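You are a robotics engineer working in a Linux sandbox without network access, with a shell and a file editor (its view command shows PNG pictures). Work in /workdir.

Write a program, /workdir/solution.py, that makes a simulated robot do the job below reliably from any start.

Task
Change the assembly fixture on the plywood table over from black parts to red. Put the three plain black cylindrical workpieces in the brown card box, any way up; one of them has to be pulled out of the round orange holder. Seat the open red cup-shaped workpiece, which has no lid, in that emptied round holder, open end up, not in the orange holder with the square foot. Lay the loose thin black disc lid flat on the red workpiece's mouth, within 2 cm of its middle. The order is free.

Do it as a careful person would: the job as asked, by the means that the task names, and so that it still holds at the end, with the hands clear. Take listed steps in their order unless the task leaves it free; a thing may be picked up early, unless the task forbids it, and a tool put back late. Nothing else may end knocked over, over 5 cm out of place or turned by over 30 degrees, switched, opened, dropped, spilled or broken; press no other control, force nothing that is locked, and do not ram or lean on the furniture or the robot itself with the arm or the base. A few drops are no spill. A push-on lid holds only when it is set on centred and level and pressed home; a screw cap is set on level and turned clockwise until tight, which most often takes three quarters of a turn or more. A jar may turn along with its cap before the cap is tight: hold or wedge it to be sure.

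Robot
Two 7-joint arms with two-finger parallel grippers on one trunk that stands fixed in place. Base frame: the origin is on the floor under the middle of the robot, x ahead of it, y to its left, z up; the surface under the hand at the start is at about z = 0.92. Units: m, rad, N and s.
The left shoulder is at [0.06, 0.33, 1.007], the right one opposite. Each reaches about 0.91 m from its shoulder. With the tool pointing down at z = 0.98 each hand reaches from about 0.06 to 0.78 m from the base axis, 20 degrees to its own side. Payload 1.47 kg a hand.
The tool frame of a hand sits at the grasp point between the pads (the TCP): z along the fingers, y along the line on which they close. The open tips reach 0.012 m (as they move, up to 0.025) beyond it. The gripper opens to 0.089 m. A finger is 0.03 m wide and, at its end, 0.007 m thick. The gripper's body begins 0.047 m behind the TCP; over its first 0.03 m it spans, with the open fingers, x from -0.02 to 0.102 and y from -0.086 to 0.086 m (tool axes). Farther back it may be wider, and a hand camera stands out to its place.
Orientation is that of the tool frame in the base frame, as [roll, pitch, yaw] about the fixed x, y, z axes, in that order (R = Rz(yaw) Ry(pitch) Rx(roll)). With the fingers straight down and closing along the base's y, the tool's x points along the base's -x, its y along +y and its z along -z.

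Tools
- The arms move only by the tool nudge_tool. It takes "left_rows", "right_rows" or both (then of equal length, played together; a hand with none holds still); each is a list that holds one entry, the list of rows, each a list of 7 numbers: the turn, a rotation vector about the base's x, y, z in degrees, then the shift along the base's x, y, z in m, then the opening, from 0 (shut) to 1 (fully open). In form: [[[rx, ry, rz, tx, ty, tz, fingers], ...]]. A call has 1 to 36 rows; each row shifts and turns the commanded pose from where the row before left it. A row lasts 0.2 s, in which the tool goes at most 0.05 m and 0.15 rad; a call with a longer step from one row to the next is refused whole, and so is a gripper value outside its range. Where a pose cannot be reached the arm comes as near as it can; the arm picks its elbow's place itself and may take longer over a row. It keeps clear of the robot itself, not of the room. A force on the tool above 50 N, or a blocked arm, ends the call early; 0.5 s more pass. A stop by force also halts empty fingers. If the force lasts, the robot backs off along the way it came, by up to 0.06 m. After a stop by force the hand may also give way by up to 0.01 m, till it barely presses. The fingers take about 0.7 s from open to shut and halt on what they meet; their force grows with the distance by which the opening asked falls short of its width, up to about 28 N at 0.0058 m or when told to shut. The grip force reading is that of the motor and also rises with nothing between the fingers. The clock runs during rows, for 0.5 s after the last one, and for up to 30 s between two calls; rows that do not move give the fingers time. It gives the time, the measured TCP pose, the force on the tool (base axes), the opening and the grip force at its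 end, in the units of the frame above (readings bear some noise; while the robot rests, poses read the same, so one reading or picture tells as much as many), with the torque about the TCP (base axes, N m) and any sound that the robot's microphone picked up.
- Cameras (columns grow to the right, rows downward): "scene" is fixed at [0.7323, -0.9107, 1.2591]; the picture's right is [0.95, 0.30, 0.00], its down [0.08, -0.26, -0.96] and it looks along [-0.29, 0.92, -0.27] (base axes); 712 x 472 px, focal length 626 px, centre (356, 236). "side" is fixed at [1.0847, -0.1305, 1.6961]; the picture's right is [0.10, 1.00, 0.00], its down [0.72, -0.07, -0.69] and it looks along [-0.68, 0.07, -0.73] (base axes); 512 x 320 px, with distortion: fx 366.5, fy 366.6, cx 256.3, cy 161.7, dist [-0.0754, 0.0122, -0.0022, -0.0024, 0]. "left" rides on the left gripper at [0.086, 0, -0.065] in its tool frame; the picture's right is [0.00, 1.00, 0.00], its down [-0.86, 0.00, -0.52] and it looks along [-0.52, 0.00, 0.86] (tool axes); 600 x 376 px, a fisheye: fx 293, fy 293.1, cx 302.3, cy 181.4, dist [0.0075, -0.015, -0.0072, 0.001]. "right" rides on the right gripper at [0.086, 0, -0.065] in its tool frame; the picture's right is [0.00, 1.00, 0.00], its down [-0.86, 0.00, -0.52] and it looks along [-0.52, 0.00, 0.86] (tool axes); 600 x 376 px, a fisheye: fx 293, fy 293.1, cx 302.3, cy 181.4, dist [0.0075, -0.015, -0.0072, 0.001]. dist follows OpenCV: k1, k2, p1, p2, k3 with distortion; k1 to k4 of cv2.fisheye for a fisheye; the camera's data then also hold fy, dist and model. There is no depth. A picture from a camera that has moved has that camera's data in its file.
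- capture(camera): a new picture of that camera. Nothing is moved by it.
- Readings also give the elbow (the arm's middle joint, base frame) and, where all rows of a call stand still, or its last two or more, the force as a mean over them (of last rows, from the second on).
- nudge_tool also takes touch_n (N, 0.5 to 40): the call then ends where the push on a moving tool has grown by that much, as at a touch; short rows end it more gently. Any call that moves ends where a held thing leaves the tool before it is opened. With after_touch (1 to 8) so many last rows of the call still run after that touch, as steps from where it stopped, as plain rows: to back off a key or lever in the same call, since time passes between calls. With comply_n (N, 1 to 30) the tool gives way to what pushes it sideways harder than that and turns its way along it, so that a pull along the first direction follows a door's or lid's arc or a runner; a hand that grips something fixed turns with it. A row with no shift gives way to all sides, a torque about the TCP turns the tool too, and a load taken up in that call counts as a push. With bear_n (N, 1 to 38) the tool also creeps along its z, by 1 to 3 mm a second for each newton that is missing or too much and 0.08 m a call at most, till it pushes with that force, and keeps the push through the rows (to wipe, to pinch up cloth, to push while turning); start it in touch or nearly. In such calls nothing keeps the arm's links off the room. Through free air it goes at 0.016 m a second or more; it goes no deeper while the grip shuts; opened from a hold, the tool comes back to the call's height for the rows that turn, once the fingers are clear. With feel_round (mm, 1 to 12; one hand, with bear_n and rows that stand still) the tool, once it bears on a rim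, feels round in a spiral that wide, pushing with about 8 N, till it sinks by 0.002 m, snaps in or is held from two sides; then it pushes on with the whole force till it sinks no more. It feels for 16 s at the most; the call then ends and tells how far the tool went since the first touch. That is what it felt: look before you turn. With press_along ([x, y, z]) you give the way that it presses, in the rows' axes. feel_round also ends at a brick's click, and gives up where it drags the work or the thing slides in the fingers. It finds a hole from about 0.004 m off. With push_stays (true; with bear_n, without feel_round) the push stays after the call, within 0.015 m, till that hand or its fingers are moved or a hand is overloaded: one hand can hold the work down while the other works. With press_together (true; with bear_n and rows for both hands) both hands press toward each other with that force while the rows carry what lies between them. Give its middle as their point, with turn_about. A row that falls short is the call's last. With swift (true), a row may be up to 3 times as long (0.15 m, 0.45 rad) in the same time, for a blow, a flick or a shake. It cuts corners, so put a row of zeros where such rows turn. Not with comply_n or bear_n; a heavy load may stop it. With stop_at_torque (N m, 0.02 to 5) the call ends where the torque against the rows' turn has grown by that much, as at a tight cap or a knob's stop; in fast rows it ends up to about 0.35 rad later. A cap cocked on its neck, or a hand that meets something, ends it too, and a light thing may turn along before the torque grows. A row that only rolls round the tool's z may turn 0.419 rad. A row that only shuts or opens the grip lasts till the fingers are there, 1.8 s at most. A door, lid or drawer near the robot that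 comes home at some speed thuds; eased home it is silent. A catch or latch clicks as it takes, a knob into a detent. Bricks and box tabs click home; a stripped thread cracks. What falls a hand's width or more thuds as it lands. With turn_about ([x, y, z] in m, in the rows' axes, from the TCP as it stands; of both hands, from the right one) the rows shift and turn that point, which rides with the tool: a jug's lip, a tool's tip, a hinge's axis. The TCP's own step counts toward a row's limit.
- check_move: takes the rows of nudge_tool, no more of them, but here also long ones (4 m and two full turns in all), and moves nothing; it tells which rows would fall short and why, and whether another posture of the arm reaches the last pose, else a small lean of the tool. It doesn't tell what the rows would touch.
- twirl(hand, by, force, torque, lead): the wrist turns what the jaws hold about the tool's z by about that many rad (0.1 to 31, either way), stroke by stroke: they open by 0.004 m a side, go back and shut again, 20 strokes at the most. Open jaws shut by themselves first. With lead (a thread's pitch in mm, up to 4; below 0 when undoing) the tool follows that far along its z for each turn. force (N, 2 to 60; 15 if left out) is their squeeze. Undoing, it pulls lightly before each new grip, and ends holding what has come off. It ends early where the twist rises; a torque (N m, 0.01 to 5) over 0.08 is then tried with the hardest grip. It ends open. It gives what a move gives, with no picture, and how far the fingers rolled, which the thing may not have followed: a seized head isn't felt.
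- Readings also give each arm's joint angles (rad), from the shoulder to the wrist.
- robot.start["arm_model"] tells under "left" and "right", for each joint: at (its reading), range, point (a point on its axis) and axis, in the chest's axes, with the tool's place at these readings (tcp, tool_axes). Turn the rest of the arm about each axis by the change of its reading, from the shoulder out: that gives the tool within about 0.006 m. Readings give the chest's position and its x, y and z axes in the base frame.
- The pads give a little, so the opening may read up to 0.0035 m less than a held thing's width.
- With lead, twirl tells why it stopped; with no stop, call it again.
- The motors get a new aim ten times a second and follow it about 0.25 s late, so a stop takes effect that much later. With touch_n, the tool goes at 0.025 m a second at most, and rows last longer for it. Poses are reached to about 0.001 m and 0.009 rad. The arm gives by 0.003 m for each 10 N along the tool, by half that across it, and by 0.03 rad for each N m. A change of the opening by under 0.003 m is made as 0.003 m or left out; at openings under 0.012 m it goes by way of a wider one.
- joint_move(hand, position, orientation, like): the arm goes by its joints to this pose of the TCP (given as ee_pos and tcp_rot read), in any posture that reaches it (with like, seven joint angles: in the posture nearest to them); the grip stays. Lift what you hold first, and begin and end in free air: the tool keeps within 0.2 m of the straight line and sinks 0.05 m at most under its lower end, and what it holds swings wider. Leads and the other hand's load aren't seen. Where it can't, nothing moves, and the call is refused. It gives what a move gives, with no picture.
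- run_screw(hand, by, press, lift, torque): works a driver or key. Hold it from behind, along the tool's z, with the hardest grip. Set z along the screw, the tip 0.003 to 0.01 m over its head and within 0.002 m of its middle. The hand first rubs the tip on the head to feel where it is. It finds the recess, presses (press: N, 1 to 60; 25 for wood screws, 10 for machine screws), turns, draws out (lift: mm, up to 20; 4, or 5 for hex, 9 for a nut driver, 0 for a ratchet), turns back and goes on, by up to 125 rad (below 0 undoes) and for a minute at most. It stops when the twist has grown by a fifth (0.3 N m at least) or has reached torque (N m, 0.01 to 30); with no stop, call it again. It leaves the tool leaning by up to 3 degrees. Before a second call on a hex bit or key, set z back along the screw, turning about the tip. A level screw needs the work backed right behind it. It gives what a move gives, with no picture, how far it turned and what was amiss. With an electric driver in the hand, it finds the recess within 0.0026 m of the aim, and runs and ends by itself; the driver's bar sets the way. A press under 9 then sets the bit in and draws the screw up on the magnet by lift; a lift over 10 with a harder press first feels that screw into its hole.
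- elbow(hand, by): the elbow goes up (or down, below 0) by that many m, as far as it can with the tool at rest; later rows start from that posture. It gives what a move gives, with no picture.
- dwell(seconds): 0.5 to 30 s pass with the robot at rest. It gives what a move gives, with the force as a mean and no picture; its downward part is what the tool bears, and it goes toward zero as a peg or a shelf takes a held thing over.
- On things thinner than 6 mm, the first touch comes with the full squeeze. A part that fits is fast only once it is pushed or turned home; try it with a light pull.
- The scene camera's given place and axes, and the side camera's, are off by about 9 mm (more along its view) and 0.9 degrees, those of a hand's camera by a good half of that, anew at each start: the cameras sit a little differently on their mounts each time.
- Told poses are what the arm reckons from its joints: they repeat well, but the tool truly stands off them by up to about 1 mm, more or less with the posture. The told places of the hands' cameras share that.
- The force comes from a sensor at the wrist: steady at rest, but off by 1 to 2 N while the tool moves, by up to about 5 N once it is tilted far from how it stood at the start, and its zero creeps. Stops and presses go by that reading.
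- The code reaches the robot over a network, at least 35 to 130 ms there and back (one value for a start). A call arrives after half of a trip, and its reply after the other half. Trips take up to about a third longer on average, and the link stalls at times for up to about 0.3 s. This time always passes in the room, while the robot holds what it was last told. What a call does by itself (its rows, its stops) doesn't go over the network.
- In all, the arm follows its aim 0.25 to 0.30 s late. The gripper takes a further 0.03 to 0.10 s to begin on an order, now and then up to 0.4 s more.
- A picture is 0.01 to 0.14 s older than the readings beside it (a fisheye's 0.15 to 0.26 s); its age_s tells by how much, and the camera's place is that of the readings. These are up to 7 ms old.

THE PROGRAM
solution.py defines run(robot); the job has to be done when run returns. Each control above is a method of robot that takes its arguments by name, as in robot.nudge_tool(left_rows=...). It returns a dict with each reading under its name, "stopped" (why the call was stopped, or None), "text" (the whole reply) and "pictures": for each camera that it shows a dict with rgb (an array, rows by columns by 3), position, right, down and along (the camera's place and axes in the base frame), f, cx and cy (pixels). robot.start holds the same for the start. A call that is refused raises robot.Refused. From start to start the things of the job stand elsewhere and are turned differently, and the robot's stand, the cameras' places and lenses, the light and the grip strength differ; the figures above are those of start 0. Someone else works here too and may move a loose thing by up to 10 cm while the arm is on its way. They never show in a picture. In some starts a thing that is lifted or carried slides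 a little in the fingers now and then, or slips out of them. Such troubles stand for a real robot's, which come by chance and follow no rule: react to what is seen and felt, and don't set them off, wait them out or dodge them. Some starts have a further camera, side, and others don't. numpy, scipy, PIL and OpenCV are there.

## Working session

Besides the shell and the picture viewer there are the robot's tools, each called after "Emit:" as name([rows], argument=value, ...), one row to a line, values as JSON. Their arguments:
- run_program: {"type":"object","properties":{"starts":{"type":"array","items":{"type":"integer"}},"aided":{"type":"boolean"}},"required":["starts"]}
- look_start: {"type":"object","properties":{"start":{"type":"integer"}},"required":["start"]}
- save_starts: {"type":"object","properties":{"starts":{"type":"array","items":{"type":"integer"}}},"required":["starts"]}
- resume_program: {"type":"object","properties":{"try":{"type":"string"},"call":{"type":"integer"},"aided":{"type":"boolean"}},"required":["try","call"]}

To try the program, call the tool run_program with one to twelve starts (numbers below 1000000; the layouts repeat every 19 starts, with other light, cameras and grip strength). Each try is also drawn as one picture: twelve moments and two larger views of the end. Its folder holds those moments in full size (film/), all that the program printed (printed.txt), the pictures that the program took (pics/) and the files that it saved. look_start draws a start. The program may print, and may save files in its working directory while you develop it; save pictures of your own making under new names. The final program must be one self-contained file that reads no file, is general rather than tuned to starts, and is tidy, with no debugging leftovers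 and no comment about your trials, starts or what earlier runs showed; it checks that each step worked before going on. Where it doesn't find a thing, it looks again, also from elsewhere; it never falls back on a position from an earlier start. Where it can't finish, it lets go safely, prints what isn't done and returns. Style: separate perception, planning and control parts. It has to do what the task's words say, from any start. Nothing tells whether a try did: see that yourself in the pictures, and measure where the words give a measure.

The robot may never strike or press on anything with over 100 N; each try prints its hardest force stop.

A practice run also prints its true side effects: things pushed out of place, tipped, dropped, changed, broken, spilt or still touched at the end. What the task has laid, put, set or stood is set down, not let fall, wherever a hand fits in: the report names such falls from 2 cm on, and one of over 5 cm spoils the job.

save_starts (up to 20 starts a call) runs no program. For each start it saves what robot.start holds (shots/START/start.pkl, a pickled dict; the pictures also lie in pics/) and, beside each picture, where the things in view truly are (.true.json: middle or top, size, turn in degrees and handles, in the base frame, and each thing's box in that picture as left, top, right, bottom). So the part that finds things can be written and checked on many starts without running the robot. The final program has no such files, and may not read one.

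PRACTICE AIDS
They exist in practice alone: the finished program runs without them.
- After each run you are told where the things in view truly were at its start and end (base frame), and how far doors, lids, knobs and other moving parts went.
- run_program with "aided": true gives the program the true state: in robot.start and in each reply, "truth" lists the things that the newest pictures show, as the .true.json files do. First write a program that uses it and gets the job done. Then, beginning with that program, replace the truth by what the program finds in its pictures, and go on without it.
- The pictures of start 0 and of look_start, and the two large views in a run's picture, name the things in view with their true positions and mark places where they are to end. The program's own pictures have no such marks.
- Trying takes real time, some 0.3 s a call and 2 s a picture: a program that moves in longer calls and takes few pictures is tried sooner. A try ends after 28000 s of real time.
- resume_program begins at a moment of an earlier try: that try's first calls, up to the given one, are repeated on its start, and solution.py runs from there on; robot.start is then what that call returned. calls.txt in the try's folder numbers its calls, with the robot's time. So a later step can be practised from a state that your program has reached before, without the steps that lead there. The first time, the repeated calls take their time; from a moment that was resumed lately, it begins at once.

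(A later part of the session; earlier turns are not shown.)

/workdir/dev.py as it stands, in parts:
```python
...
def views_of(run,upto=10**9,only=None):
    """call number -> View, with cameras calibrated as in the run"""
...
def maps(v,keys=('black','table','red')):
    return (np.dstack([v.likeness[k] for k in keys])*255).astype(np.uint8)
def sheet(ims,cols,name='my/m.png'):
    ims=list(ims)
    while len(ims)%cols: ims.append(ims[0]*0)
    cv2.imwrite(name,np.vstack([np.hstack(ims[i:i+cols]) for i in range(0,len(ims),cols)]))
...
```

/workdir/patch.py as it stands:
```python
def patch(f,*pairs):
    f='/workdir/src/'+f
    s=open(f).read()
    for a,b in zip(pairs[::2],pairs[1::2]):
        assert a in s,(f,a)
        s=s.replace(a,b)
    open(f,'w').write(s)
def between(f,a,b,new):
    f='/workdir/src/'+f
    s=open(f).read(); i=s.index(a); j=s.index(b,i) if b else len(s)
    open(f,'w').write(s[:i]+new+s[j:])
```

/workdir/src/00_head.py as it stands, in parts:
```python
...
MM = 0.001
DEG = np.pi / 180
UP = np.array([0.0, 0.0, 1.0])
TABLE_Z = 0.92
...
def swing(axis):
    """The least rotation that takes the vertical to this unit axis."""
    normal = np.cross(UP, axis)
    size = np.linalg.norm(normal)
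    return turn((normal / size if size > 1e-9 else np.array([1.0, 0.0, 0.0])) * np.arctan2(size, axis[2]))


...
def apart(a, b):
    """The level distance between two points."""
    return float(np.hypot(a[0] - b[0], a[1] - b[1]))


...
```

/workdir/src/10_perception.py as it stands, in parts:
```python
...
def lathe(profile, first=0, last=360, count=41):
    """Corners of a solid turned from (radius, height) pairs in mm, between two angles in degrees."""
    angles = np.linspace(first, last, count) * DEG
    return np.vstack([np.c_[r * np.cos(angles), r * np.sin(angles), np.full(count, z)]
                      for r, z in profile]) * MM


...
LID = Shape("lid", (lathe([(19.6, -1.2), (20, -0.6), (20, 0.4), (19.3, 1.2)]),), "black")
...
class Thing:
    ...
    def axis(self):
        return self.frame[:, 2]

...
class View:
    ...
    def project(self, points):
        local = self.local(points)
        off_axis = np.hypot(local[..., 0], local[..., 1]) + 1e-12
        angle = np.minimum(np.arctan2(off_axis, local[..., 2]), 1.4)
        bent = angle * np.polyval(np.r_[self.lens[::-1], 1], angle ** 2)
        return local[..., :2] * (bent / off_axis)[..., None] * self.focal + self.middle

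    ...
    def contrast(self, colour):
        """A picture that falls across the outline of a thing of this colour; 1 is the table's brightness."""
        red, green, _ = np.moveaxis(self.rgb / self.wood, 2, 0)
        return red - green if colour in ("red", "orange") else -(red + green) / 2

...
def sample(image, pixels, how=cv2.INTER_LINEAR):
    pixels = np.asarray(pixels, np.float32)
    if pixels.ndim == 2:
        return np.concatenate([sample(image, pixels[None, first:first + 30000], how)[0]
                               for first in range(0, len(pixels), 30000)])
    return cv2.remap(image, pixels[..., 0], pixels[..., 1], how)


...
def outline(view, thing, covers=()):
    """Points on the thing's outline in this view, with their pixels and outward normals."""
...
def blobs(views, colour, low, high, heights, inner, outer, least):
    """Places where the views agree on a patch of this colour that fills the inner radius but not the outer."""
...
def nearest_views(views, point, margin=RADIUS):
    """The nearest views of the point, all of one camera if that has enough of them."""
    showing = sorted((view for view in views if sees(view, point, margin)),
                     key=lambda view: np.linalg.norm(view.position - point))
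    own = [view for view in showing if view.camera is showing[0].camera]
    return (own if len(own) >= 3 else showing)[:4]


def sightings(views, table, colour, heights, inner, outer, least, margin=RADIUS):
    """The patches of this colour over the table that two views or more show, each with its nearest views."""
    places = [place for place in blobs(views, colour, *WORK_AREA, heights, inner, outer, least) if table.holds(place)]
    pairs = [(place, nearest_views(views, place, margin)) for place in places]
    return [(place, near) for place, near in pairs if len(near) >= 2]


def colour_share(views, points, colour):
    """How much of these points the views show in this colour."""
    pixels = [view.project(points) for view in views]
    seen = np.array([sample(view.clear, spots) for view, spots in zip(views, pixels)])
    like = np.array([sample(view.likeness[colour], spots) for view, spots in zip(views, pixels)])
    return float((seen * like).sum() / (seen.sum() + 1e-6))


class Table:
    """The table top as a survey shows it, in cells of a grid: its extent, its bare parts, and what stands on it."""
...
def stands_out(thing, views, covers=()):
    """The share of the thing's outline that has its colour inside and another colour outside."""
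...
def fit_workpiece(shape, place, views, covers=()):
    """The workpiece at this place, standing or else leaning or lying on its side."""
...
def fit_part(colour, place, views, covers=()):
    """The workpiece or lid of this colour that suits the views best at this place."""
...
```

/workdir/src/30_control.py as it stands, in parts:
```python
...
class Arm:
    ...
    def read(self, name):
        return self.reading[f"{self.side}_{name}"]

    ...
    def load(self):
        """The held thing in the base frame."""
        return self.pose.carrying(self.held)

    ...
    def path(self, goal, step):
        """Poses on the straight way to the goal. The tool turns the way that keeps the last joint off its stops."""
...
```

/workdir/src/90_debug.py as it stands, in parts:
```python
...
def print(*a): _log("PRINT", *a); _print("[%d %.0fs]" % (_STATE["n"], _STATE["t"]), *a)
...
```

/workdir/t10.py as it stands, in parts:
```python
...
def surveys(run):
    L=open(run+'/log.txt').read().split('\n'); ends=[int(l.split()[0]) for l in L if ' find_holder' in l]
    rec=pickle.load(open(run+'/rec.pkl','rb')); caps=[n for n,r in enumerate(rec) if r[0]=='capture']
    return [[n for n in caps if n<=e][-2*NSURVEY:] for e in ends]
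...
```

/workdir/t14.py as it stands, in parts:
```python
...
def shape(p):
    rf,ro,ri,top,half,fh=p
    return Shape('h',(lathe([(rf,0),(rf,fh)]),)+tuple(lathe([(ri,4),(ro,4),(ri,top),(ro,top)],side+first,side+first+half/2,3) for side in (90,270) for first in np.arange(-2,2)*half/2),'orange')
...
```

View /workdir/my/m.png

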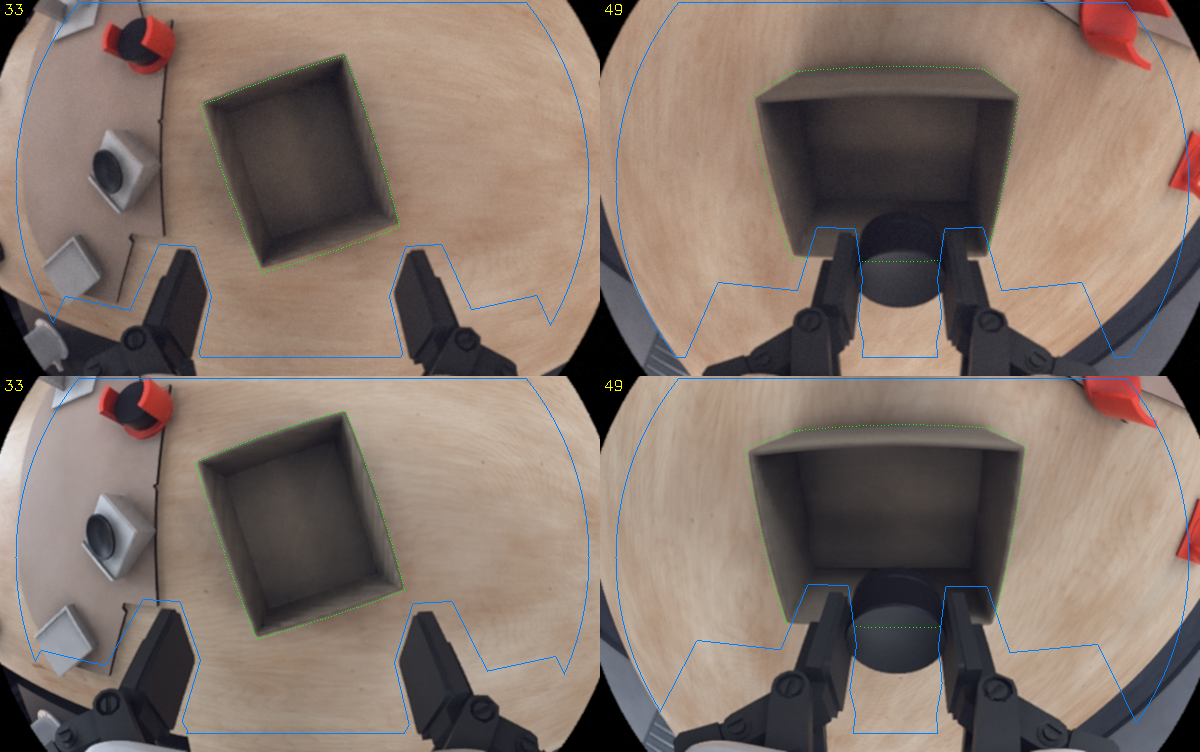

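```bash
cd /workdir && cat > t17.py <<'E'
import pickle,numpy as np,glob,sys
np.set_printoptions(precision=2,suppress=True,linewidth=200)
for run in sorted(glob.glob('/workdir/runs/'+sys.argv[1])):
    rec=pickle.load(open(run+'/rec.pkl','rb'))
    for s in ('left','right'):
        J=np.array([r[s+'_joint angles'] for n,k,r in rec[3:] if s+'_joint angles' in r]); E=np.array([r[s+'_elbow'] for n,k,r in rec[3:] if s+'_elbow' in r])
        print(run[14:],s[0],'j1 %.2f..%.2f j2 %.2f..%.2f j3 %.2f..%.2f j4min %.2f j5 %.2f..%.2f j7 %.2f..%.2f elbow z>%.2f'%(J[:,0].min(),J[:,0].max(),J[:,1].min(),J[:,1].max(),J[:,2].min(),J[:,2].max(),J[:,3].min(),J[:,4].min(),J[:,4].max(),J[:,6].min(),J[:,6].max(),E[:,2].min()))
E
python3 t17.py '010*'; python3 - <<'E'
import pickle,numpy as np
np.set_printoptions(precision=2,suppress=True,linewidth=200)
rec=pickle.load(open('/workdir/runs/010_start14/rec.pkl','rb'))
print([j['range'] for j in rec[0][2]['arm_model']['right']['joints']] if 'joints' in rec[0][2]['arm_model']['right'] else rec[0][2]['arm_model']['right'])
last=None
for n,(name,k,r) in enumerate(rec[:204]):
    if 'right_joint angles' in r:
        J=np.array(r['right_joint angles'])
        if last is None or abs(J-last)[[0,2]].max()>0.25: print(n,np.array(r['right_ee_pos']),np.array(r['right_tcp_rot']),J,np.array(r['right_elbow'])); last=J
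E
```

```text
010_start10 l j1 -0.13..0.96 j2 -0.25..0.62 j3 -0.97..0.37 j4min 0.94 j5 -0.21..0.33 j7 -1.85..2.25 elbow z>1.22
010_start10 r j1 -0.34..0.84 j2 -0.31..0.77 j3 -0.71..0.70 j4min 0.74 j5 -0.41..0.34 j7 -2.27..2.26 elbow z>1.18
010_start11 l j1 -0.16..0.58 j2 -0.15..0.40 j3 -0.46..0.41 j4min 1.13 j5 -0.15..0.07 j7 -1.85..2.27 elbow z>1.26
010_start11 r j1 -0.36..0.70 j2 -0.30..0.77 j3 -0.52..0.71 j4min 0.66 j5 -0.33..0.26 j7 -2.24..2.27 elbow z>1.18
010_start12 l j1 -0.15..0.70 j2 -0.16..0.63 j3 -0.61..0.39 j4min 0.92 j5 -0.15..0.24 j7 -1.85..2.27 elbow z>1.21
010_start12 r j1 -0.41..0.83 j2 -0.32..0.77 j3 -0.49..0.72 j4min 0.72 j5 -0.42..0.20 j7 -2.23..2.33 elbow z>1.18
010_start13 l j1 -0.14..0.88 j2 -0.22..0.54 j3 -0.89..0.39 j4min 1.10 j5 -0.16..0.27 j7 -2.25..2.26 elbow z>1.24
010_start13 r j1 -0.30..2.25 j2 -0.83..0.64 j3 -2.11..0.41 j4min 0.89 j5 -0.75..0.53 j7 -2.38..2.26 elbow z>1.21
010_start14 l j1 -0.15..1.66 j2 -1.00..0.61 j3 -1.35..0.39 j4min 0.94 j5 -0.91..0.40 j7 -1.85..2.26 elbow z>1.19
010_start14 r j1 -0.28..3.07 j2 -1.40..0.77 j3 -2.07..0.54 j4min 0.58 j5 -1.43..0.49 j7 -2.33..2.64 elbow z>1.09
010_start15 l j1 -0.14..0.57 j2 -0.13..0.40 j3 -0.35..0.38 j4min 1.13 j5 -0.15..0.01 j7 -1.84..2.27 elbow z>1.26
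010_start15 r j1 -1.22..0.70 j2 -0.36..0.95 j3 -0.25..1.33 j4min 0.65 j5 -0.67..0.31 j7 -2.04..2.38 elbow z>1.15
010_start16 l j1 -0.14..0.73 j2 -0.15..0.65 j3 -0.63..0.38 j4min 0.88 j5 -0.14..0.20 j7 -1.85..2.26 elbow z>1.21
010_start16 r j1 -0.26..1.95 j2 -0.81..0.73 j3 -1.76..0.65 j4min 0.85 j5 -0.74..0.72 j7 -2.49..2.26 elbow z>1.20
010_start17 l j1 -0.14..0.56 j2 -0.14..0.40 j3 -0.47..0.39 j4min 1.13 j5 -0.14..0.09 j7 -1.85..2.26 elbow z>1.26
010_start17 r j1 -0.29..1.69 j2 -0.72..0.83 j3 -1.52..0.41 j4min 0.73 j5 -0.65..0.71 j7 -2.47..2.26 elbow z>1.18
010_start18 l j1 -0.15..0.56 j2 -0.13..0.40 j3 -0.34..0.40 j4min 1.13 j5 -0.16..0.01 j7 -1.84..2.26 elbow z>1.26
010_start18 r j1 -0.27..1.23 j2 -0.39..0.79 j3 -0.81..0.59 j4min 0.63 j5 -0.39..0.25 j7 -2.04..2.27 elbow z>1.18
010_start9 l j1 -0.15..0.62 j2 -0.18..0.51 j3 -0.52..0.39 j4min 1.10 j5 -0.15..0.10 j7 -1.85..2.26 elbow z>1.24
010_start9 r j1 -0.27..0.88 j2 -0.32..0.78 j3 -0.88..0.54 j4min 0.70 j5 -0.36..0.40 j7 -2.31..2.26 elbow z>1.18
{'at': [1.17513, -0.58695, -0.45012, 1.92004, -0.24853, 1.75702, -2.39616], 'range': [[-3.05433, 3.05433], [-2.02458, 2.05949], [-3.05433, 3.05433], [-0.05236, 3.15905], [-3.05433, 3.05433], [-1.65806, 3.10669], [-3.05433, 3.05433]], 'point': [[0.06, -0.33, 0.0], [0.06, -0.33, 0.0], [-0.0025, -0.4797, 0.244], [0.0337, -0.4522, 0.2701], [0.2837, -0.2469, 0.4069], [0.2837, -0.2469, 0.4069], [0.3394, -0.1955, 0.3098]], 'axis': [[0.0, 0.0, 1.0], [-0.9228, 0.3854, 0.0], [-0.2134, -0.511, 0.8327], [-0.6913, 0.6813, 0.2409], [0.7217, 0.6674, 0.1836], [-0.6788, 0.7343, -0.001], [-0.0006, -0.0019, -1.0]], 'slides': [False, False, False, False, False, False, False], 'tcp': [0.3393, -0.1958, 0.16], 'tool_axes': [[-1.0, -0.0006, 0.0006], [-0.0006, 1.0, -0.0019], [-0.0006, -0.0019, -1.0]]}
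0 [ 0.34 -0.2   1.17] [-3.14  0.    3.14] [ 1.18 -0.59 -0.45  1.92 -0.25  1.76 -2.4 ] [ 0.03 -0.45  1.28]
2 [ 0.47 -0.46  1.15] [ 3.14 -0.    1.57] [-0.28 -0.13 -0.02  1.66  0.    1.61 -1.88] [ 0.07 -0.34  1.3 ]
20 [ 0.55 -0.17  1.14] [-3.14  0.    1.57] [ 0.08  0.19  0.28  1.32 -0.05  1.64 -1.22] [ 0.16 -0.31  1.29]
22 [0.51 0.02 1.11] [-3.14  0.    1.57] [ 0.39  0.4   0.4   1.14 -0.15  1.64 -0.83] [ 0.2  -0.25  1.26]
24 [ 0.57 -0.24  1.1 ] [-3.14  0.   -0.  ] [ 0.1   0.15  0.08  1.48 -0.01  1.52  0.18] [ 0.15 -0.32  1.29]
26 [0.51 0.02 1.11] [-3.14 -0.01 -1.57] [ 0.56  0.38  0.15  1.14 -0.06  1.63  2.27] [ 0.19 -0.24  1.26]
28 [ 0.55 -0.17  1.14] [ 3.14  0.   -1.57] [0.3  0.18 0.02 1.32 0.   1.64 1.89] [ 0.16 -0.3   1.29]
49 [ 0.61 -0.33  1.03] [-3.14 -0.01  1.93] [ 0.01  0.25 -0.01  1.54  0.01  1.36 -1.93] [ 0.18 -0.33  1.28]
58 [0.42 0.2  1.06] [-3.14  0.    0.31] [ 0.74  0.76  0.54  0.75 -0.36  1.7   0.79] [ 0.21 -0.15  1.19]
60 [0.42 0.2  1.06] [-3.14 -0.   -1.26] [ 0.84  0.72  0.28  0.77 -0.19  1.67  2.29] [ 0.2  -0.15  1.2 ]
73 [ 0.59 -0.29  1.04] [-3.14 -0.   -1.21] [ 0.08  0.2   0.    1.59 -0.    1.35  1.29] [ 0.17 -0.32  1.28]
82 [ 0.47 -0.46  1.15] [ 3.14 -0.    1.57] [ 0.17 -0.14 -0.43  1.65 -0.06  1.62 -1.83] [ 0.07 -0.35  1.3 ]
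104 [0.54 0.08 1.06] [-3.14  0.    3.06] [ 0.65  0.63  0.1   0.89 -0.06  1.62 -2.33] [ 0.23 -0.2   1.21]
106 [0.54 0.08 1.06] [3.14 0.   1.49] [ 0.79  0.63 -0.16  0.89  0.09  1.62 -0.83] [ 0.22 -0.18  1.21]
118 [ 0.69 -0.21  1.03] [3.14 0.01 1.52] [ 0.3   0.69 -0.24  0.9   0.14  1.57 -1.4 ] [ 0.28 -0.27  1.2 ]
136 [ 0.58 -0.15  1.06] [-3.14 -0.    0.86] [ 0.64  0.25 -0.37  1.48  0.09  1.43 -0.59] [ 0.17 -0.27  1.28]
150 [ 0.69 -0.21  1.04] [3.14 0.   1.54] [ 0.33  0.72 -0.3   0.82  0.2   1.62 -1.43] [ 0.28 -0.27  1.19]
168 [ 0.55 -0.31  1.06] [-3.14 -0.43  0.04] [ 0.67 -0.35 -0.57  2.22 -0.29  0.79  0.2 ] [ 0.03 -0.39  1.3 ]
170 [ 0.47 -0.46  1.15] [3.14 0.   1.57] [ 1.02 -0.34 -1.07  1.64 -0.3   1.66 -1.62] [ 0.06 -0.42  1.29]
190 [ 0.47 -0.03  1.11] [3.14 0.   1.57] [ 1.38  0.17 -0.84  1.49  0.12  1.54 -1.03] [ 0.11 -0.26  1.29]
192 [ 0.53 -0.29  1.1 ] [-3.14  0.   -0.01] [ 1.1  -0.04 -1.    1.68 -0.02  1.48  0.11] [ 0.11 -0.33  1.3 ]
194 [ 0.47 -0.03  1.11] [-3.14 -0.01 -1.57] [ 1.36  0.17 -0.82  1.48  0.12  1.55  2.12] [ 0.12 -0.25  1.29]
198 [ 0.51 -0.41  1.14] [-3.14  0.   -1.57] [ 1.08 -0.12 -1.17  1.59 -0.11  1.6   1.49] [ 0.1  -0.37  1.3 ]
202 [ 0.7  -0.17  1.06] [ 3.09 -0.01  1.55] [ 3.03 -0.94 -1.98  0.65 -0.9   1.8  -1.05] [ 0.31 -0.31  1.16]
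```

```bash
cd /workdir && cat t10.py && cat > t18.py <<'E'
from t10 import *
for a in sys.argv[1:]:
    run,k=a.split(':'); run=glob.glob('runs/'+run)[0]; ns=surveys(run)[int(k)]
    V=views_of(run,only=set(ns)); vs=[V[n] for n in ns]; T=Table(vs)
    heights = TABLE_Z + np.array([4, 13, 24, 35, 46, 58]) * MM
    print(a,[v.camera.wood for v in vs[::7]]); ims=[]
    for colour in ('black','red'):
        for place,near in sightings(vs,T,colour,heights,16*MM,28*MM,0.2):
            g=fit_part(colour,place,near)
            print(colour,place*1000,len(near),g.shape.name,g.centre*1000,'%.2f %.2f'%(g.score,stands_out(g,near)))
    P=np.array(eval(os.environ.get('P','[0.449,0.16,0.933]')))
    for v in nearest_views(vs,P):
        c=v.project(P[None])[0].astype(int); x=np.clip(c[0]-75,0,450); y=np.clip(c[1]-50,0,276)
        ims.append(cv2.resize(v.rgb[y:y+100,x:x+150,::-1].astype(np.uint8),None,fx=2,fy=2)); ims.append(cv2.resize(maps(v)[y:y+100,x:x+150],None,fx=2,fy=2))
    ALL=globals().setdefault('ALL',[]); ALL+=ims+[ims[0]*0]*(8-len(ims))
sheet(ALL,4)
E
python3 t18.py 010_start14:0 010_start14:2
```

```text
# survey evaluation over recorded runs:  t10.py run[:k] ...
from dev import *
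import sys
def surveys(run):
    L=open(run+'/log.txt').read().split('\n'); ends=[int(l.split()[0]) for l in L if ' find_holder' in l]
    rec=pickle.load(open(run+'/rec.pkl','rb')); caps=[n for n,r in enumerate(rec) if r[0]=='capture']
    return [[n for n in caps if n<=e][-2*NSURVEY:] for e in ends]
if __name__=='__main__':
  tabs=[]
  for a in sys.argv[1:]:
    run,*k=a.split(':'); run=glob.glob('runs/'+run)[0]; S=surveys(run)
    for i,ns in enumerate(S):
        if k and str(i) not in k: continue
        V=views_of(run,only=set(ns)); vs=[V[n] for n in ns]; t0=time.time()
        T=Table(vs); h=find_holder(vs,T); t1=time.time()-t0; b=find_box(vs,T); t2=time.time()-t0; P=find_parts(vs,T)
        f=lambda t:'None' if t is None else '%s%s%s %.2f'%(t.shape.name[:3],(t.centre/MM).round().astype(int).tolist(),' t%d'%(t.tilt/DEG) if t.tilt>0.02 else '',t.score)
        print(run[5:],i,f(h),f(b),'|',' '.join(f(p) for p in P),'| %.0f %.0f %.0f s'%(t1,t2,time.time()-t0))
        tabs.append(np.dstack([T.extent*120,np.minimum(T.to_thing,0.08)*2500,np.minimum(T.to_mark,0.035)*7000]).astype(np.uint8).transpose(1,0,2)[::-1,::-1][::2,::2])
  sheet(tabs,4)
010_start14:0 [array([198., 167., 147.], dtype=float32), array([203., 169., 137.], dtype=float32)]
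black [ 583.71 -144.57  955.  ] 4 lid [ 582.43 -146.03  954.81] 0.96 0.99
black [ 693.43 -167.43  955.  ] 3 black workpiece [ 697.8  -168.38  942.03] 0.62 0.47
black [423.71 198.29 944.  ] 4 black workpiece [422.79 196.95 931.29] 0.85 0.59
black [451.14 159.43 944.  ] 4 black workpiece [448.42 161.59 931.52] 0.80 0.50
black [528.86 408.57 924.  ] 4 black workpiece [525.64 407.8  928.2 ] 0.33 0.35
black [ 250.   -430.29  924.  ] 2 lid [ 250.72 -437.31  922.55] 0.31 0.43
black [ 250.   -247.43  924.  ] 2 lid [ 250.68 -244.67  924.61] 0.32 0.32
black [ 647.71 -327.43  955.  ] 4 lid [ 652.02 -329.04  962.81] 0.23 0.12
black [366.57 479.43 944.  ] 2 lid [374.34 473.01 951.3 ] 0.36 0.39
black [784.86 365.14 955.  ] 2 lid [781.62 358.46 949.12] 0.44 0.26
black [775.71 111.43 933.  ] 3 lid [783.54 108.61 929.32] 0.31 0.50
black [764.29 134.29 966.  ] 3 lid [754.25 128.16 969.31] 0.29 0.45
black [ 300.29 -343.43  978.  ] 3 lid [ 305.88 -344.01  990.31] 0.26 0.41
black [780.29 234.86 944.  ] 3 lid [772.85 237.58 943.39] 0.38 0.26
black [791.71 340.   944.  ] 3 black workpiece [781.67 335.1  942.21] 0.46 0.19
black [778.   317.14 955.  ] 3 lid [763.56 319.68 960.5 ] 0.41 0.25
black [771.14 257.71 955.  ] 4 lid [757.43 253.31 962.21] 0.38 0.25
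black [784.86 280.57 944.  ] 4 lid [774.59 278.38 945.49] 0.32 0.26
black [759.71 360.57 978.  ] 2 lid [754.78 357.35 975.36] 0.35 0.32
black [784.86 152.57 944.  ] 3 black workpiece [772.27 143.81 955.7 ] 0.30 0.42
black [ 302.57 -252.    978.  ] 4 lid [ 303.01 -251.72  973.83] 0.28 0.29
black [ 279.71 -432.57  955.  ] 2 lid [ 277.29 -436.85  953.66] 0.32 0.39
black [746. 164. 978.] 3 lid [731.23 167.27 991.28] 0.28 0.42
black [748.29 248.57 978.  ] 3 lid [743.16 254.22 977.57] 0.38 0.26
black [ 250.   -368.57  924.  ] 2 black workpiece [ 241.23 -363.14  931.83] 0.30 0.23
black [389.43 449.71 978.  ] 2 black workpiece [386.78 445.22 975.69] 0.30 0.30
black [430.57 591.43 978.  ] 2 lid [440.94 594.15 976.37] 0.53 0.36
black [ 570.   -357.14  944.  ] 4 lid [ 566.42 -361.6   946.64] 0.18 0.17
black [ 357.43 -146.86  924.  ] 3 lid [ 359.88 -146.73  913.18] 0.35 0.45
black [ 380.29 -108.    966.  ] 4 lid [ 374.81 -101.95  968.7 ] 0.16 0.20
black [474.   589.14 955.  ] 2 lid [480.43 593.83 946.52] 0.37 0.38
black [ 250. -316.  924.] 2 lid [ 248.14 -317.47  925.8 ] 0.29 0.21
black [355.14 333.14 924.  ] 4 black workpiece [356.17 337.41 934.96] 0.31 0.23
black [368.86 410.86 944.  ] 2 black workpiece [359.58 401.   939.84] 0.28 0.24
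black [389.43 351.43 978.  ] 3 black workpiece [387.3  353.8  977.16] 0.31 0.27
black [391.71 399.43 978.  ] 2 lid [393.94 402.53 984.98] 0.23 0.22
black [ 355.14 -112.57  924.  ] 4 lid [ 361.95 -118.42  914.6 ] 0.23 0.31
black [362.   447.43 933.  ] 2 lid [358.15 438.47 937.35] 0.27 0.23
black [362.    29.14 933.  ] 3 lid [371.29  26.94 926.82] 0.48 0.47
black [750.57  86.29 966.  ] 3 lid [757.58  93.04 969.1 ] 0.22 0.27
black [366.57 -87.43 944.  ] 4 black workpiece [359.   -84.17 941.94] 0.25 0.21
black [389.43 244.   978.  ] 4 black workpiece [387.87 240.79 978.32] 0.33 0.30
black [380.29 -60.   966.  ] 3 lid [378.91 -69.16 974.78] 0.22 0.17
black [387.14  68.   978.  ] 4 black workpiece [380.8   67.11 973.82] 0.19 0.19
black [380.29   1.71 966.  ] 4 lid [389.61  -0.85 956.91] 0.40 0.32
black [ 357.43 -176.57  924.  ] 3 black workpiece [ 349.69 -181.52  928.29] 0.29 0.38
black [382.57 285.14 966.  ] 4 black workpiece [380.97 282.04 969.13] 0.38 0.23
black [293.43 346.86 978.  ] 4 black workpiece [ 317.76  346.7  1004.53] 0.23 0.24
black [ 268.29 -343.43  944.  ] 2 black workpiece [ 255.41 -351.92  942.91] 0.21 0.21
black [391.71 141.14 978.  ] 4 black workpiece [390.96 142.32 982.82] 0.30 0.22
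black [389.43 212.   978.  ] 4 black workpiece [392.15 211.52 984.36] 0.30 0.27
black [375.71 191.43 955.  ] 4 black workpiece [357.26 188.68 936.34] 0.29 0.22
black [480.86 552.57 978.  ] 2 lid [484.61 551.69 970.37] 0.36 0.35
black [524.29 381.14 978.  ] 4 lid [530.37 376.95 988.03] 0.20 0.26
black [ 330.   -185.71  933.  ] 3 lid [ 328.67 -180.68  922.42] 0.24 0.13
black [ 250.   -197.14  924.  ] 3 black workpiece [ 255.51 -213.8   938.98] 0.19 0.17
black [ 384.86 -146.86  978.  ] 3 lid [ 394.32 -149.67  992.98] 0.18 0.18
black [554.   376.57 966.  ] 4 lid [555.14 374.5  965.28] 0.26 0.29
black [ 384.86 -197.14  978.  ] 4 black workpiece [ 380.04 -190.83  974.82] 0.16 0.23
red [670.57 193.71 944.  ] 4 red workpiece [668.84 194.57 933.07] 0.92 0.64
010_start14:2 [array([198., 167., 147.], dtype=float32), array([203., 169., 137.], dtype=float32)]
black [ 695.71 -165.14  966.  ] 4 lid [ 695.29 -163.74  968.81] 0.46 0.50
black [448.86 161.71 944.  ] 4 black workpiece [448.48 161.37 931.55] 0.90 0.54
black [531.14 408.57 924.  ] 4 black workpiece [531.22 411.25 928.72] 0.31 0.34
black [355.14 500.   924.  ] 2 black workpiece [360.48 505.05 940.29] 0.38 0.30
black [762.   136.57 966.  ] 3 lid [758.3  132.46 966.46] 0.31 0.44
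black [ 643.14 -322.86  966.  ] 4 lid [ 644.11 -325.13  979.14] 0.23 0.22
black [ 592.86 -286.29  955.  ] 4 black workpiece [ 596.06 -287.63  936.85] 0.52 0.45
black [ 298.   -352.57  966.  ] 4 lid [ 305.97 -354.57  973.03] 0.22 0.40
black [778.   109.14 933.  ] 3 lid [785.8  110.22 926.87] 0.29 0.50
black [380.29 479.43 955.  ] 2 lid [371.98 483.9  949.34] 0.37 0.40
black [ 357.43 -178.86  924.  ] 3 black workpiece [ 352.44 -179.76  922.96] 0.36 0.40
black [784.86 365.14 955.  ] 2 black workpiece [783.19 364.61 940.74] 0.38 0.10
black [784.86 150.29 944.  ] 3 black workpiece [772.13 144.9  954.82] 0.25 0.43
black [ 608.86 -334.29  955.  ] 4 black workpiece [ 611.1  -328.61  936.91] 0.38 0.17
black [748.29 168.57 978.  ] 2 lid [729.65 170.15 993.53] 0.31 0.38
black [780.29 330.86 955.  ] 2 lid [767.12 332.12 960.6 ] 0.41 0.28
black [780.29 241.71 944.  ] 3 lid [771.98 241.7  945.55] 0.33 0.26
black [762.    88.57 955.  ] 3 lid [793.78  91.62 931.54] 0.26 0.46
black [775.71 282.86 955.  ] 4 lid [781.07 282.58 943.62] 0.26 0.10
black [ 250.   -361.71  924.  ] 2 black workpiece [ 242.54 -368.67  931.6 ] 0.30 0.26
black [759.71 353.71 978.  ] 2 lid [754.1  351.62 977.4 ] 0.36 0.26
black [400.86 452.   978.  ] 2 lid [406.45 447.36 978.61] 0.38 0.41
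black [762. 260. 966.] 3 lid [756.91 264.34 964.63] 0.36 0.25
black [ 567.71 -357.14  944.  ] 4 lid [ 568.56 -363.53  948.85] 0.18 0.16
black [540.29 436.   978.  ] 4 lid [542.97 434.92 994.03] 0.27 0.33
black [757.43 225.71 966.  ] 2 lid [752.98 231.27 966.5 ] 0.40 0.23
black [ 311.71 -265.71  978.  ] 2 lid [ 304.96 -261.02  977.78] 0.33 0.25
black [398.57 413.14 978.  ] 2 black workpiece [401.87 408.4  981.17] 0.27 0.40
black [355.14 381.14 924.  ] 3 lid [351.49 379.03 917.97] 0.34 0.42
black [ 400.86 -156.    978.  ] 3 lid [ 406.67 -156.02  986.54] 0.22 0.18
black [382.57 257.71 955.  ] 4 lid [387.68 259.64 958.39] 0.32 0.36
black [ 286.57 -272.57  955.  ] 3 lid [ 285.14 -275.24  946.83] 0.32 0.33
black [400.86 333.14 978.  ] 3 lid [405.69 335.16 978.32] 0.32 0.29
black [362.   438.29 933.  ] 2 lid [366.2  440.34 934.35] 0.34 0.34
black [ 618.   -274.86  978.  ] 4 lid [ 621.71 -269.93  981.26] 0.19 0.17
black [362.   351.43 933.  ] 4 lid [352.36 353.53 918.76] 0.32 0.34
black [460.29 127.43 966.  ] 4 lid [462.76 123.61 964.72] 0.17 0.15
black [ 357.43 -105.71  924.  ] 4 black workpiece [ 355.52 -103.37  925.48] 0.41 0.30
black [398.57  84.   978.  ] 4 lid [394.1   78.36 969.  ] 0.24 0.26
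black [380.29 397.14 955.  ] 2 lid [381.21 390.98 951.13] 0.31 0.34
black [535.71 383.43 978.  ] 4 lid [539.64 380.66 985.85] 0.25 0.31
black [ 723.14 -174.29  924.  ] 3 black workpiece [ 711.02 -173.65  935.74] 0.40 0.30
black [355.14 298.86 924.  ] 4 lid [357.67 297.26 925.07] 0.38 0.38
black [380.29  17.71 955.  ] 4 lid [379.66  18.38 953.99] 0.23 0.26
black [ 542.57 -300.    955.  ] 4 lid [ 546.2  -298.33  974.87] 0.26 0.09
black [458.   607.43 966.  ] 2 lid [460.28 608.68 962.72] 0.59 0.17
black [357.43  -9.71 924.  ] 4 black workpiece [357.6   -8.38 928.05] 0.36 0.29
black [371.14 -71.43 944.  ] 4 black workpiece [368.67 -67.16 946.45] 0.24 0.26
black [371.14  68.   944.  ] 3 black workpiece [362.31  66.23 933.37] 0.52 0.30
black [400.86 125.14 978.  ] 2 lid [404.17 122.8  977.43] 0.37 0.35
black [380.29 100.   955.  ] 4 lid [378.95  95.41 952.  ] 0.23 0.27
black [487.71 584.57 955.  ] 2 lid [482.66 579.09 951.6 ] 0.32 0.43
black [ 389.43 -108.    966.  ] 4 black workpiece [ 385.49 -105.2   964.93] 0.29 0.32
black [396.29 -73.71 978.  ] 4 lid [388.67 -70.14 970.51] 0.14 0.21
black [743.71  45.14 978.  ] 4 lid [730.27  35.16 989.61] 0.18 0.18
black [ 398.57 -201.71  978.  ] 3 black workpiece [ 387.37 -196.3   978.33] 0.22 0.24
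black [398.57 -37.14 978.  ] 3 lid [402.63 -33.31 981.19] 0.27 0.23
black [400.86 209.71 978.  ] 3 lid [403.54 209.52 976.15] 0.25 0.27
black [ 373.43 -130.86  944.  ] 2 black workpiece [ 369.1  -129.26  939.32] 0.37 0.28
black [382.57 292.   955.  ] 4 lid [383.26 287.47 953.34] 0.38 0.36
black [293.43 358.29 955.  ] 3 lid [292.13 362.86 953.4 ] 0.13 0.18
black [ 250.   -208.57  933.  ] 2 lid [ 252.93 -216.57  931.  ] 0.16 0.16
black [ 279.71 -192.57  978.  ] 3 black workpiece [ 294.34 -186.42  936.46] 0.18 0.14
black [517.43 564.   966.  ] 2 lid [513.72 572.34 960.32] 0.32 0.33
red [ 688.86 -162.86  933.  ] 4 red workpiece [ 692.96 -169.01  935.49] 0.24 0.08
```

View /workdir/my/m.png

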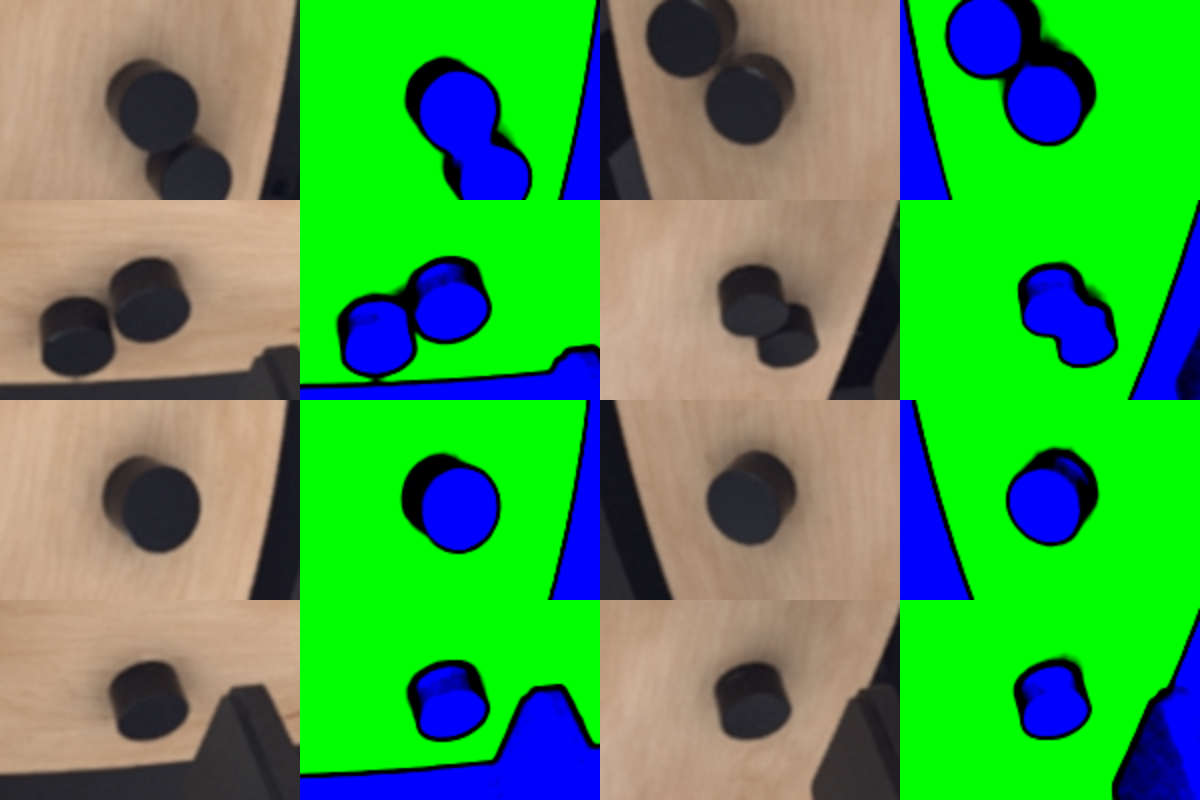

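```bash
cd /workdir && nproc && python3 - <<'E'
exec(open('patch.py').read())
between('10_perception.py','def stands_out(','def fit_workpiece(','''def stands_out(thing, views, covers=()):
    """The share of the thing's outline that has clearly more of its colour inside than outside."""
    marks = []
    for view in views:
        _, pixels, normals = outline(view, thing, covers)
        if len(pixels):
            image = view.contrast(thing.shape.colour)
            marks += list(sample(image, pixels - 3 * normals) - sample(image, pixels + 3.5 * normals) > 0.12)
    return float(np.mean(marks)) if len(marks) > 20 else 0.0


''')
E
cat > t19.py <<'E'
# candidates of all recorded surveys with their margins
import os; os.environ['OMP_NUM_THREADS']=os.environ['OPENBLAS_NUM_THREADS']='1'
from t10 import *
from multiprocessing import Pool
cv2.setNumThreads(1)
def job(a):
    run,k,ns=a
    V=views_of(run,only=set(ns)); vs=[V[n] for n in ns]; T=Table(vs)
    heights = TABLE_Z + np.array([4, 13, 24, 35, 46, 58]) * MM; G=[]
    for colour in ('black','red'):
        for place,near in sightings(vs,T,colour,heights,16*MM,28*MM,0.3):
            g=fit_part(colour,place,near); 
            pts=lathe([(5,0),(11,0)])@swing(g.axis*np.sign(g.axis[2]+1e-9)).T+g.centre+(0 if g.shape is LID or g.tilt>1 else UP*0.0125)
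            rating=[r for r in (0.4,0.5,0.6,0.7) if any(apart(p,place)<0.002 for p in blobs(vs,colour,place-0.06,place+0.06,heights,16*MM,28*MM,r))] if g.score>0.45 else []
            G.append((g.shape.name[:3],g.centre*1000,g.tilt/DEG,g.score,stands_out(g,near),colour_share(near,pts,colour),len(near),max(rating+[0.3])))
    return run[5:],k,G
if __name__=='__main__':
    jobs=[]
    for run in sorted(sum((glob.glob('runs/'+a) for a in sys.argv[1:]),[])):
        if not os.path.exists(run+'/cams.pkl'): jobs.append((run,0,surveys(run)[0]))
    with Pool(int(os.cpu_count())) as p:
        p.map(job,jobs[:0])
        jobs=[(run,k,ns) for run in sorted(sum((glob.glob('runs/'+a) for a in sys.argv[1:]),[])) for k,ns in enumerate(surveys(run))]
        R=p.map(job,jobs,chunksize=1)
    pickle.dump(R,open('my/cands.pkl','wb'))
E
time python3 t19.py '007*' '008*' '009*' '010*'; python3 - <<'E'
import pickle,numpy as np
R=pickle.load(open('/workdir/my/cands.pkl','rb')); print(len(R))
A=[(r,k)+g for r,k,G in R for g in G]
good=[a for a in A if a[5]>0.75 and a[6]>0.75]
print('good',len(good),'min share',np.sort([a[7] for a in good])[:6].round(2),'stands',np.sort([a[6] for a in good])[:6].round(2),'rating',np.sort([a[9] for a in good])[:10])
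for a in A:
    if a[5]>0.5 and a[6]>0.55 and not (a[5]>0.75 and a[6]>0.75) or (a[5]>0.75 and (a[7]<0.7 or a[3][0]>740 or a[3][0]<365)): print(a[0],a[1],a[2],a[3].round().astype(int),'t%d s%.2f o%.2f c%.2f n%d r%.1f'%a[4:])
E
```

```text
2
40
good 125 min share [0.6  0.6  0.62 0.62 0.63 0.67] stands [0.82 0.83 0.84 0.84 0.84 0.85] rating [0.3 0.3 0.3 0.3 0.3 0.3 0.3 0.3 0.3 0.3]
007_start1 0 bla [ 645 -168  944] t0 s0.62 o0.70 c0.84 n4 r0.3
007_start1 0 bla [401 161 933] t0 s0.71 o0.85 c1.00 n4 r0.7
007_start2 0 bla [ 699 -166  940] t0 s0.52 o0.77 c0.97 n2 r0.7
007_start2 0 red [635 243 933] t0 s0.96 o1.00 c0.63 n4 r0.6
007_start2 1 bla [504 632 922] t28 s0.55 o0.66 c1.00 n2 r0.3
007_start3 0 bla [ 698 -169  941] t0 s0.56 o0.73 c0.97 n2 r0.7
007_start3 0 bla [497 594 951] t17 s0.50 o0.61 c1.00 n2 r0.3
008_start0 0 bla [450 109 933] t0 s0.75 o0.88 c1.00 n4 r0.7
008_start2 0 red [635 243 933] t0 s0.96 o1.00 c0.62 n4 r0.6
008_start2 1 bla [505 628 922] t32 s0.55 o0.62 c1.00 n2 r0.3
008_start4 0 bla [ 694 -217  944] t4 s0.68 o0.79 c0.92 n3 r0.3
008_start4 0 bla [448 108 933] t0 s0.66 o0.88 c1.00 n4 r0.7
008_start4 1 bla [422 566 929] t42 s0.52 o0.56 c0.55 n2 r0.3
009_start5 0 bla [ 697 -168  943] t0 s0.64 o0.71 c0.76 n3 r0.7
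009_start7 0 bla [ 699 -170  941] t0 s0.58 o0.81 c0.96 n2 r0.3
009_start7 0 bla [497 600 946] t17 s0.51 o0.66 c1.00 n2 r0.3
009_start8 0 bla [ 697 -167  942] t0 s0.64 o0.73 c0.79 n3 r0.7
009_start9 0 lid [443 578 965] t10 s0.61 o0.72 c0.87 n2 r0.3
009_start9 0 red [655 198 932] t0 s0.86 o1.00 c0.60 n4 r0.5
009_start9 1 lid [617 -35 929] t3 s0.64 o1.00 c0.96 n4 r0.3
009_start9 1 bla [520 627 925] t33 s0.50 o0.58 c1.00 n2 r0.3
010_start10 1 bla [784 361 947] t27 s0.50 o0.75 c0.86 n3 r0.5
010_start10 1 bla [770 229 946] t32 s0.55 o0.74 c0.86 n2 r0.5
010_start10 1 bla [507 631 921] t32 s0.57 o0.68 c1.00 n2 r0.3
010_start12 0 lid [462 556 980] t12 s0.51 o0.69 c0.86 n2 r0.3
010_start13 0 lid [ 646 -166  955] t14 s0.56 o0.78 c0.82 n4 r0.7
010_start13 0 lid [436 559 979] t12 s0.66 o0.76 c0.90 n2 r0.3
010_start13 0 red [651 198 933] t0 s0.96 o1.00 c0.62 n4 r0.5
010_start13 1 bla [ 624 -437  931] t0 s0.71 o1.00 c0.87 n4 r0.7
010_start13 1 bla [470 625 928] t31 s0.50 o0.67 c1.00 n2 r0.3
010_start13 1 bla [537 628 925] t33 s0.66 o0.66 c0.87 n2 r0.3
010_start13 1 bla [555 592 951] t36 s0.50 o0.55 c1.00 n2 r0.3
010_start14 0 bla [ 698 -168  942] t0 s0.62 o0.74 c0.88 n3 r0.7
010_start14 1 lid [ 691 -164  970] t4 s0.51 o0.92 c0.91 n3 r0.7
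010_start14 1 lid [ 698 -166  961] t5 s0.73 o0.82 c0.88 n3 r0.4
010_start14 1 lid [488 560 983] t16 s0.52 o0.61 c0.98 n2 r0.3
010_start14 3 lid [ 697 -165  963] t5 s0.73 o0.82 c0.99 n2 r0.7
010_start14 4 lid [ 690 -164  973] t4 s0.55 o0.88 c0.82 n3 r0.3
010_start14 4 bla [767 228 948] t29 s0.51 o0.72 c0.80 n3 r0.5
010_start14 4 lid [ 699 -166  961] t4 s0.73 o0.82 c0.88 n3 r0.3
010_start15 0 bla [ 697 -216  941] t0 s0.53 o0.80 c0.94 n2 r0.7
010_start15 0 bla [450 109 933] t0 s0.57 o0.88 c1.00 n4 r0.7
010_start16 0 bla [ 646 -167  944] t0 s0.69 o0.66 c0.85 n4 r0.7
010_start16 0 lid [318 155 922] t43 s0.69 o0.71 c0.89 n3 r0.3
010_start16 0 lid [323  -4 929] t61 s0.51 o0.64 c0.97 n3 r0.3
010_start16 1 bla [526 619 929] t40 s0.53 o0.66 c0.99 n2 r0.3
010_start17 0 bla [ 696 -168  942] t0 s0.59 o0.76 c0.85 n3 r0.7
010_start17 1 bla [502 627 920] t35 s0.58 o0.65 c0.99 n2 r0.3
010_start17 1 lid [420 616 920] t24 s0.58 o0.59 c0.68 n2 r0.3
010_start17 1 bla [ 662 -436  935] t14 s0.70 o0.96 c1.00 n2 r0.3
010_start18 0 bla [ 698 -216  940] t0 s0.52 o0.76 c0.91 n2 r0.7
010_start18 0 bla [448 109 933] t5 s0.62 o0.87 c1.00 n4 r0.7
010_start18 0 bla [603 527 961] t36 s0.53 o0.56 c1.00 n2 r0.3
010_start18 0 red [545 125 932] t0 s0.74 o0.97 c0.80 n4 r0.7
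010_start18 1 bla [499 -57 946] t89 s0.61 o1.00 c1.00 n3 r0.7
010_start18 1 bla [587 556 945] t57 s0.54 o0.55 c0.98 n2 r0.3
010_start18 1 red [545 125 933] t0 s0.91 o1.00 c0.67 n4 r0.6
010_start9 0 red [654 198 932] t0 s0.83 o1.00 c0.60 n4 r0.5
010_start9 1 bla [519 631 922] t32 s0.56 o0.62 c1.00 n2 r0.3
real	2m45.689s
user	5m18.198s
sys	0m6.817s
```

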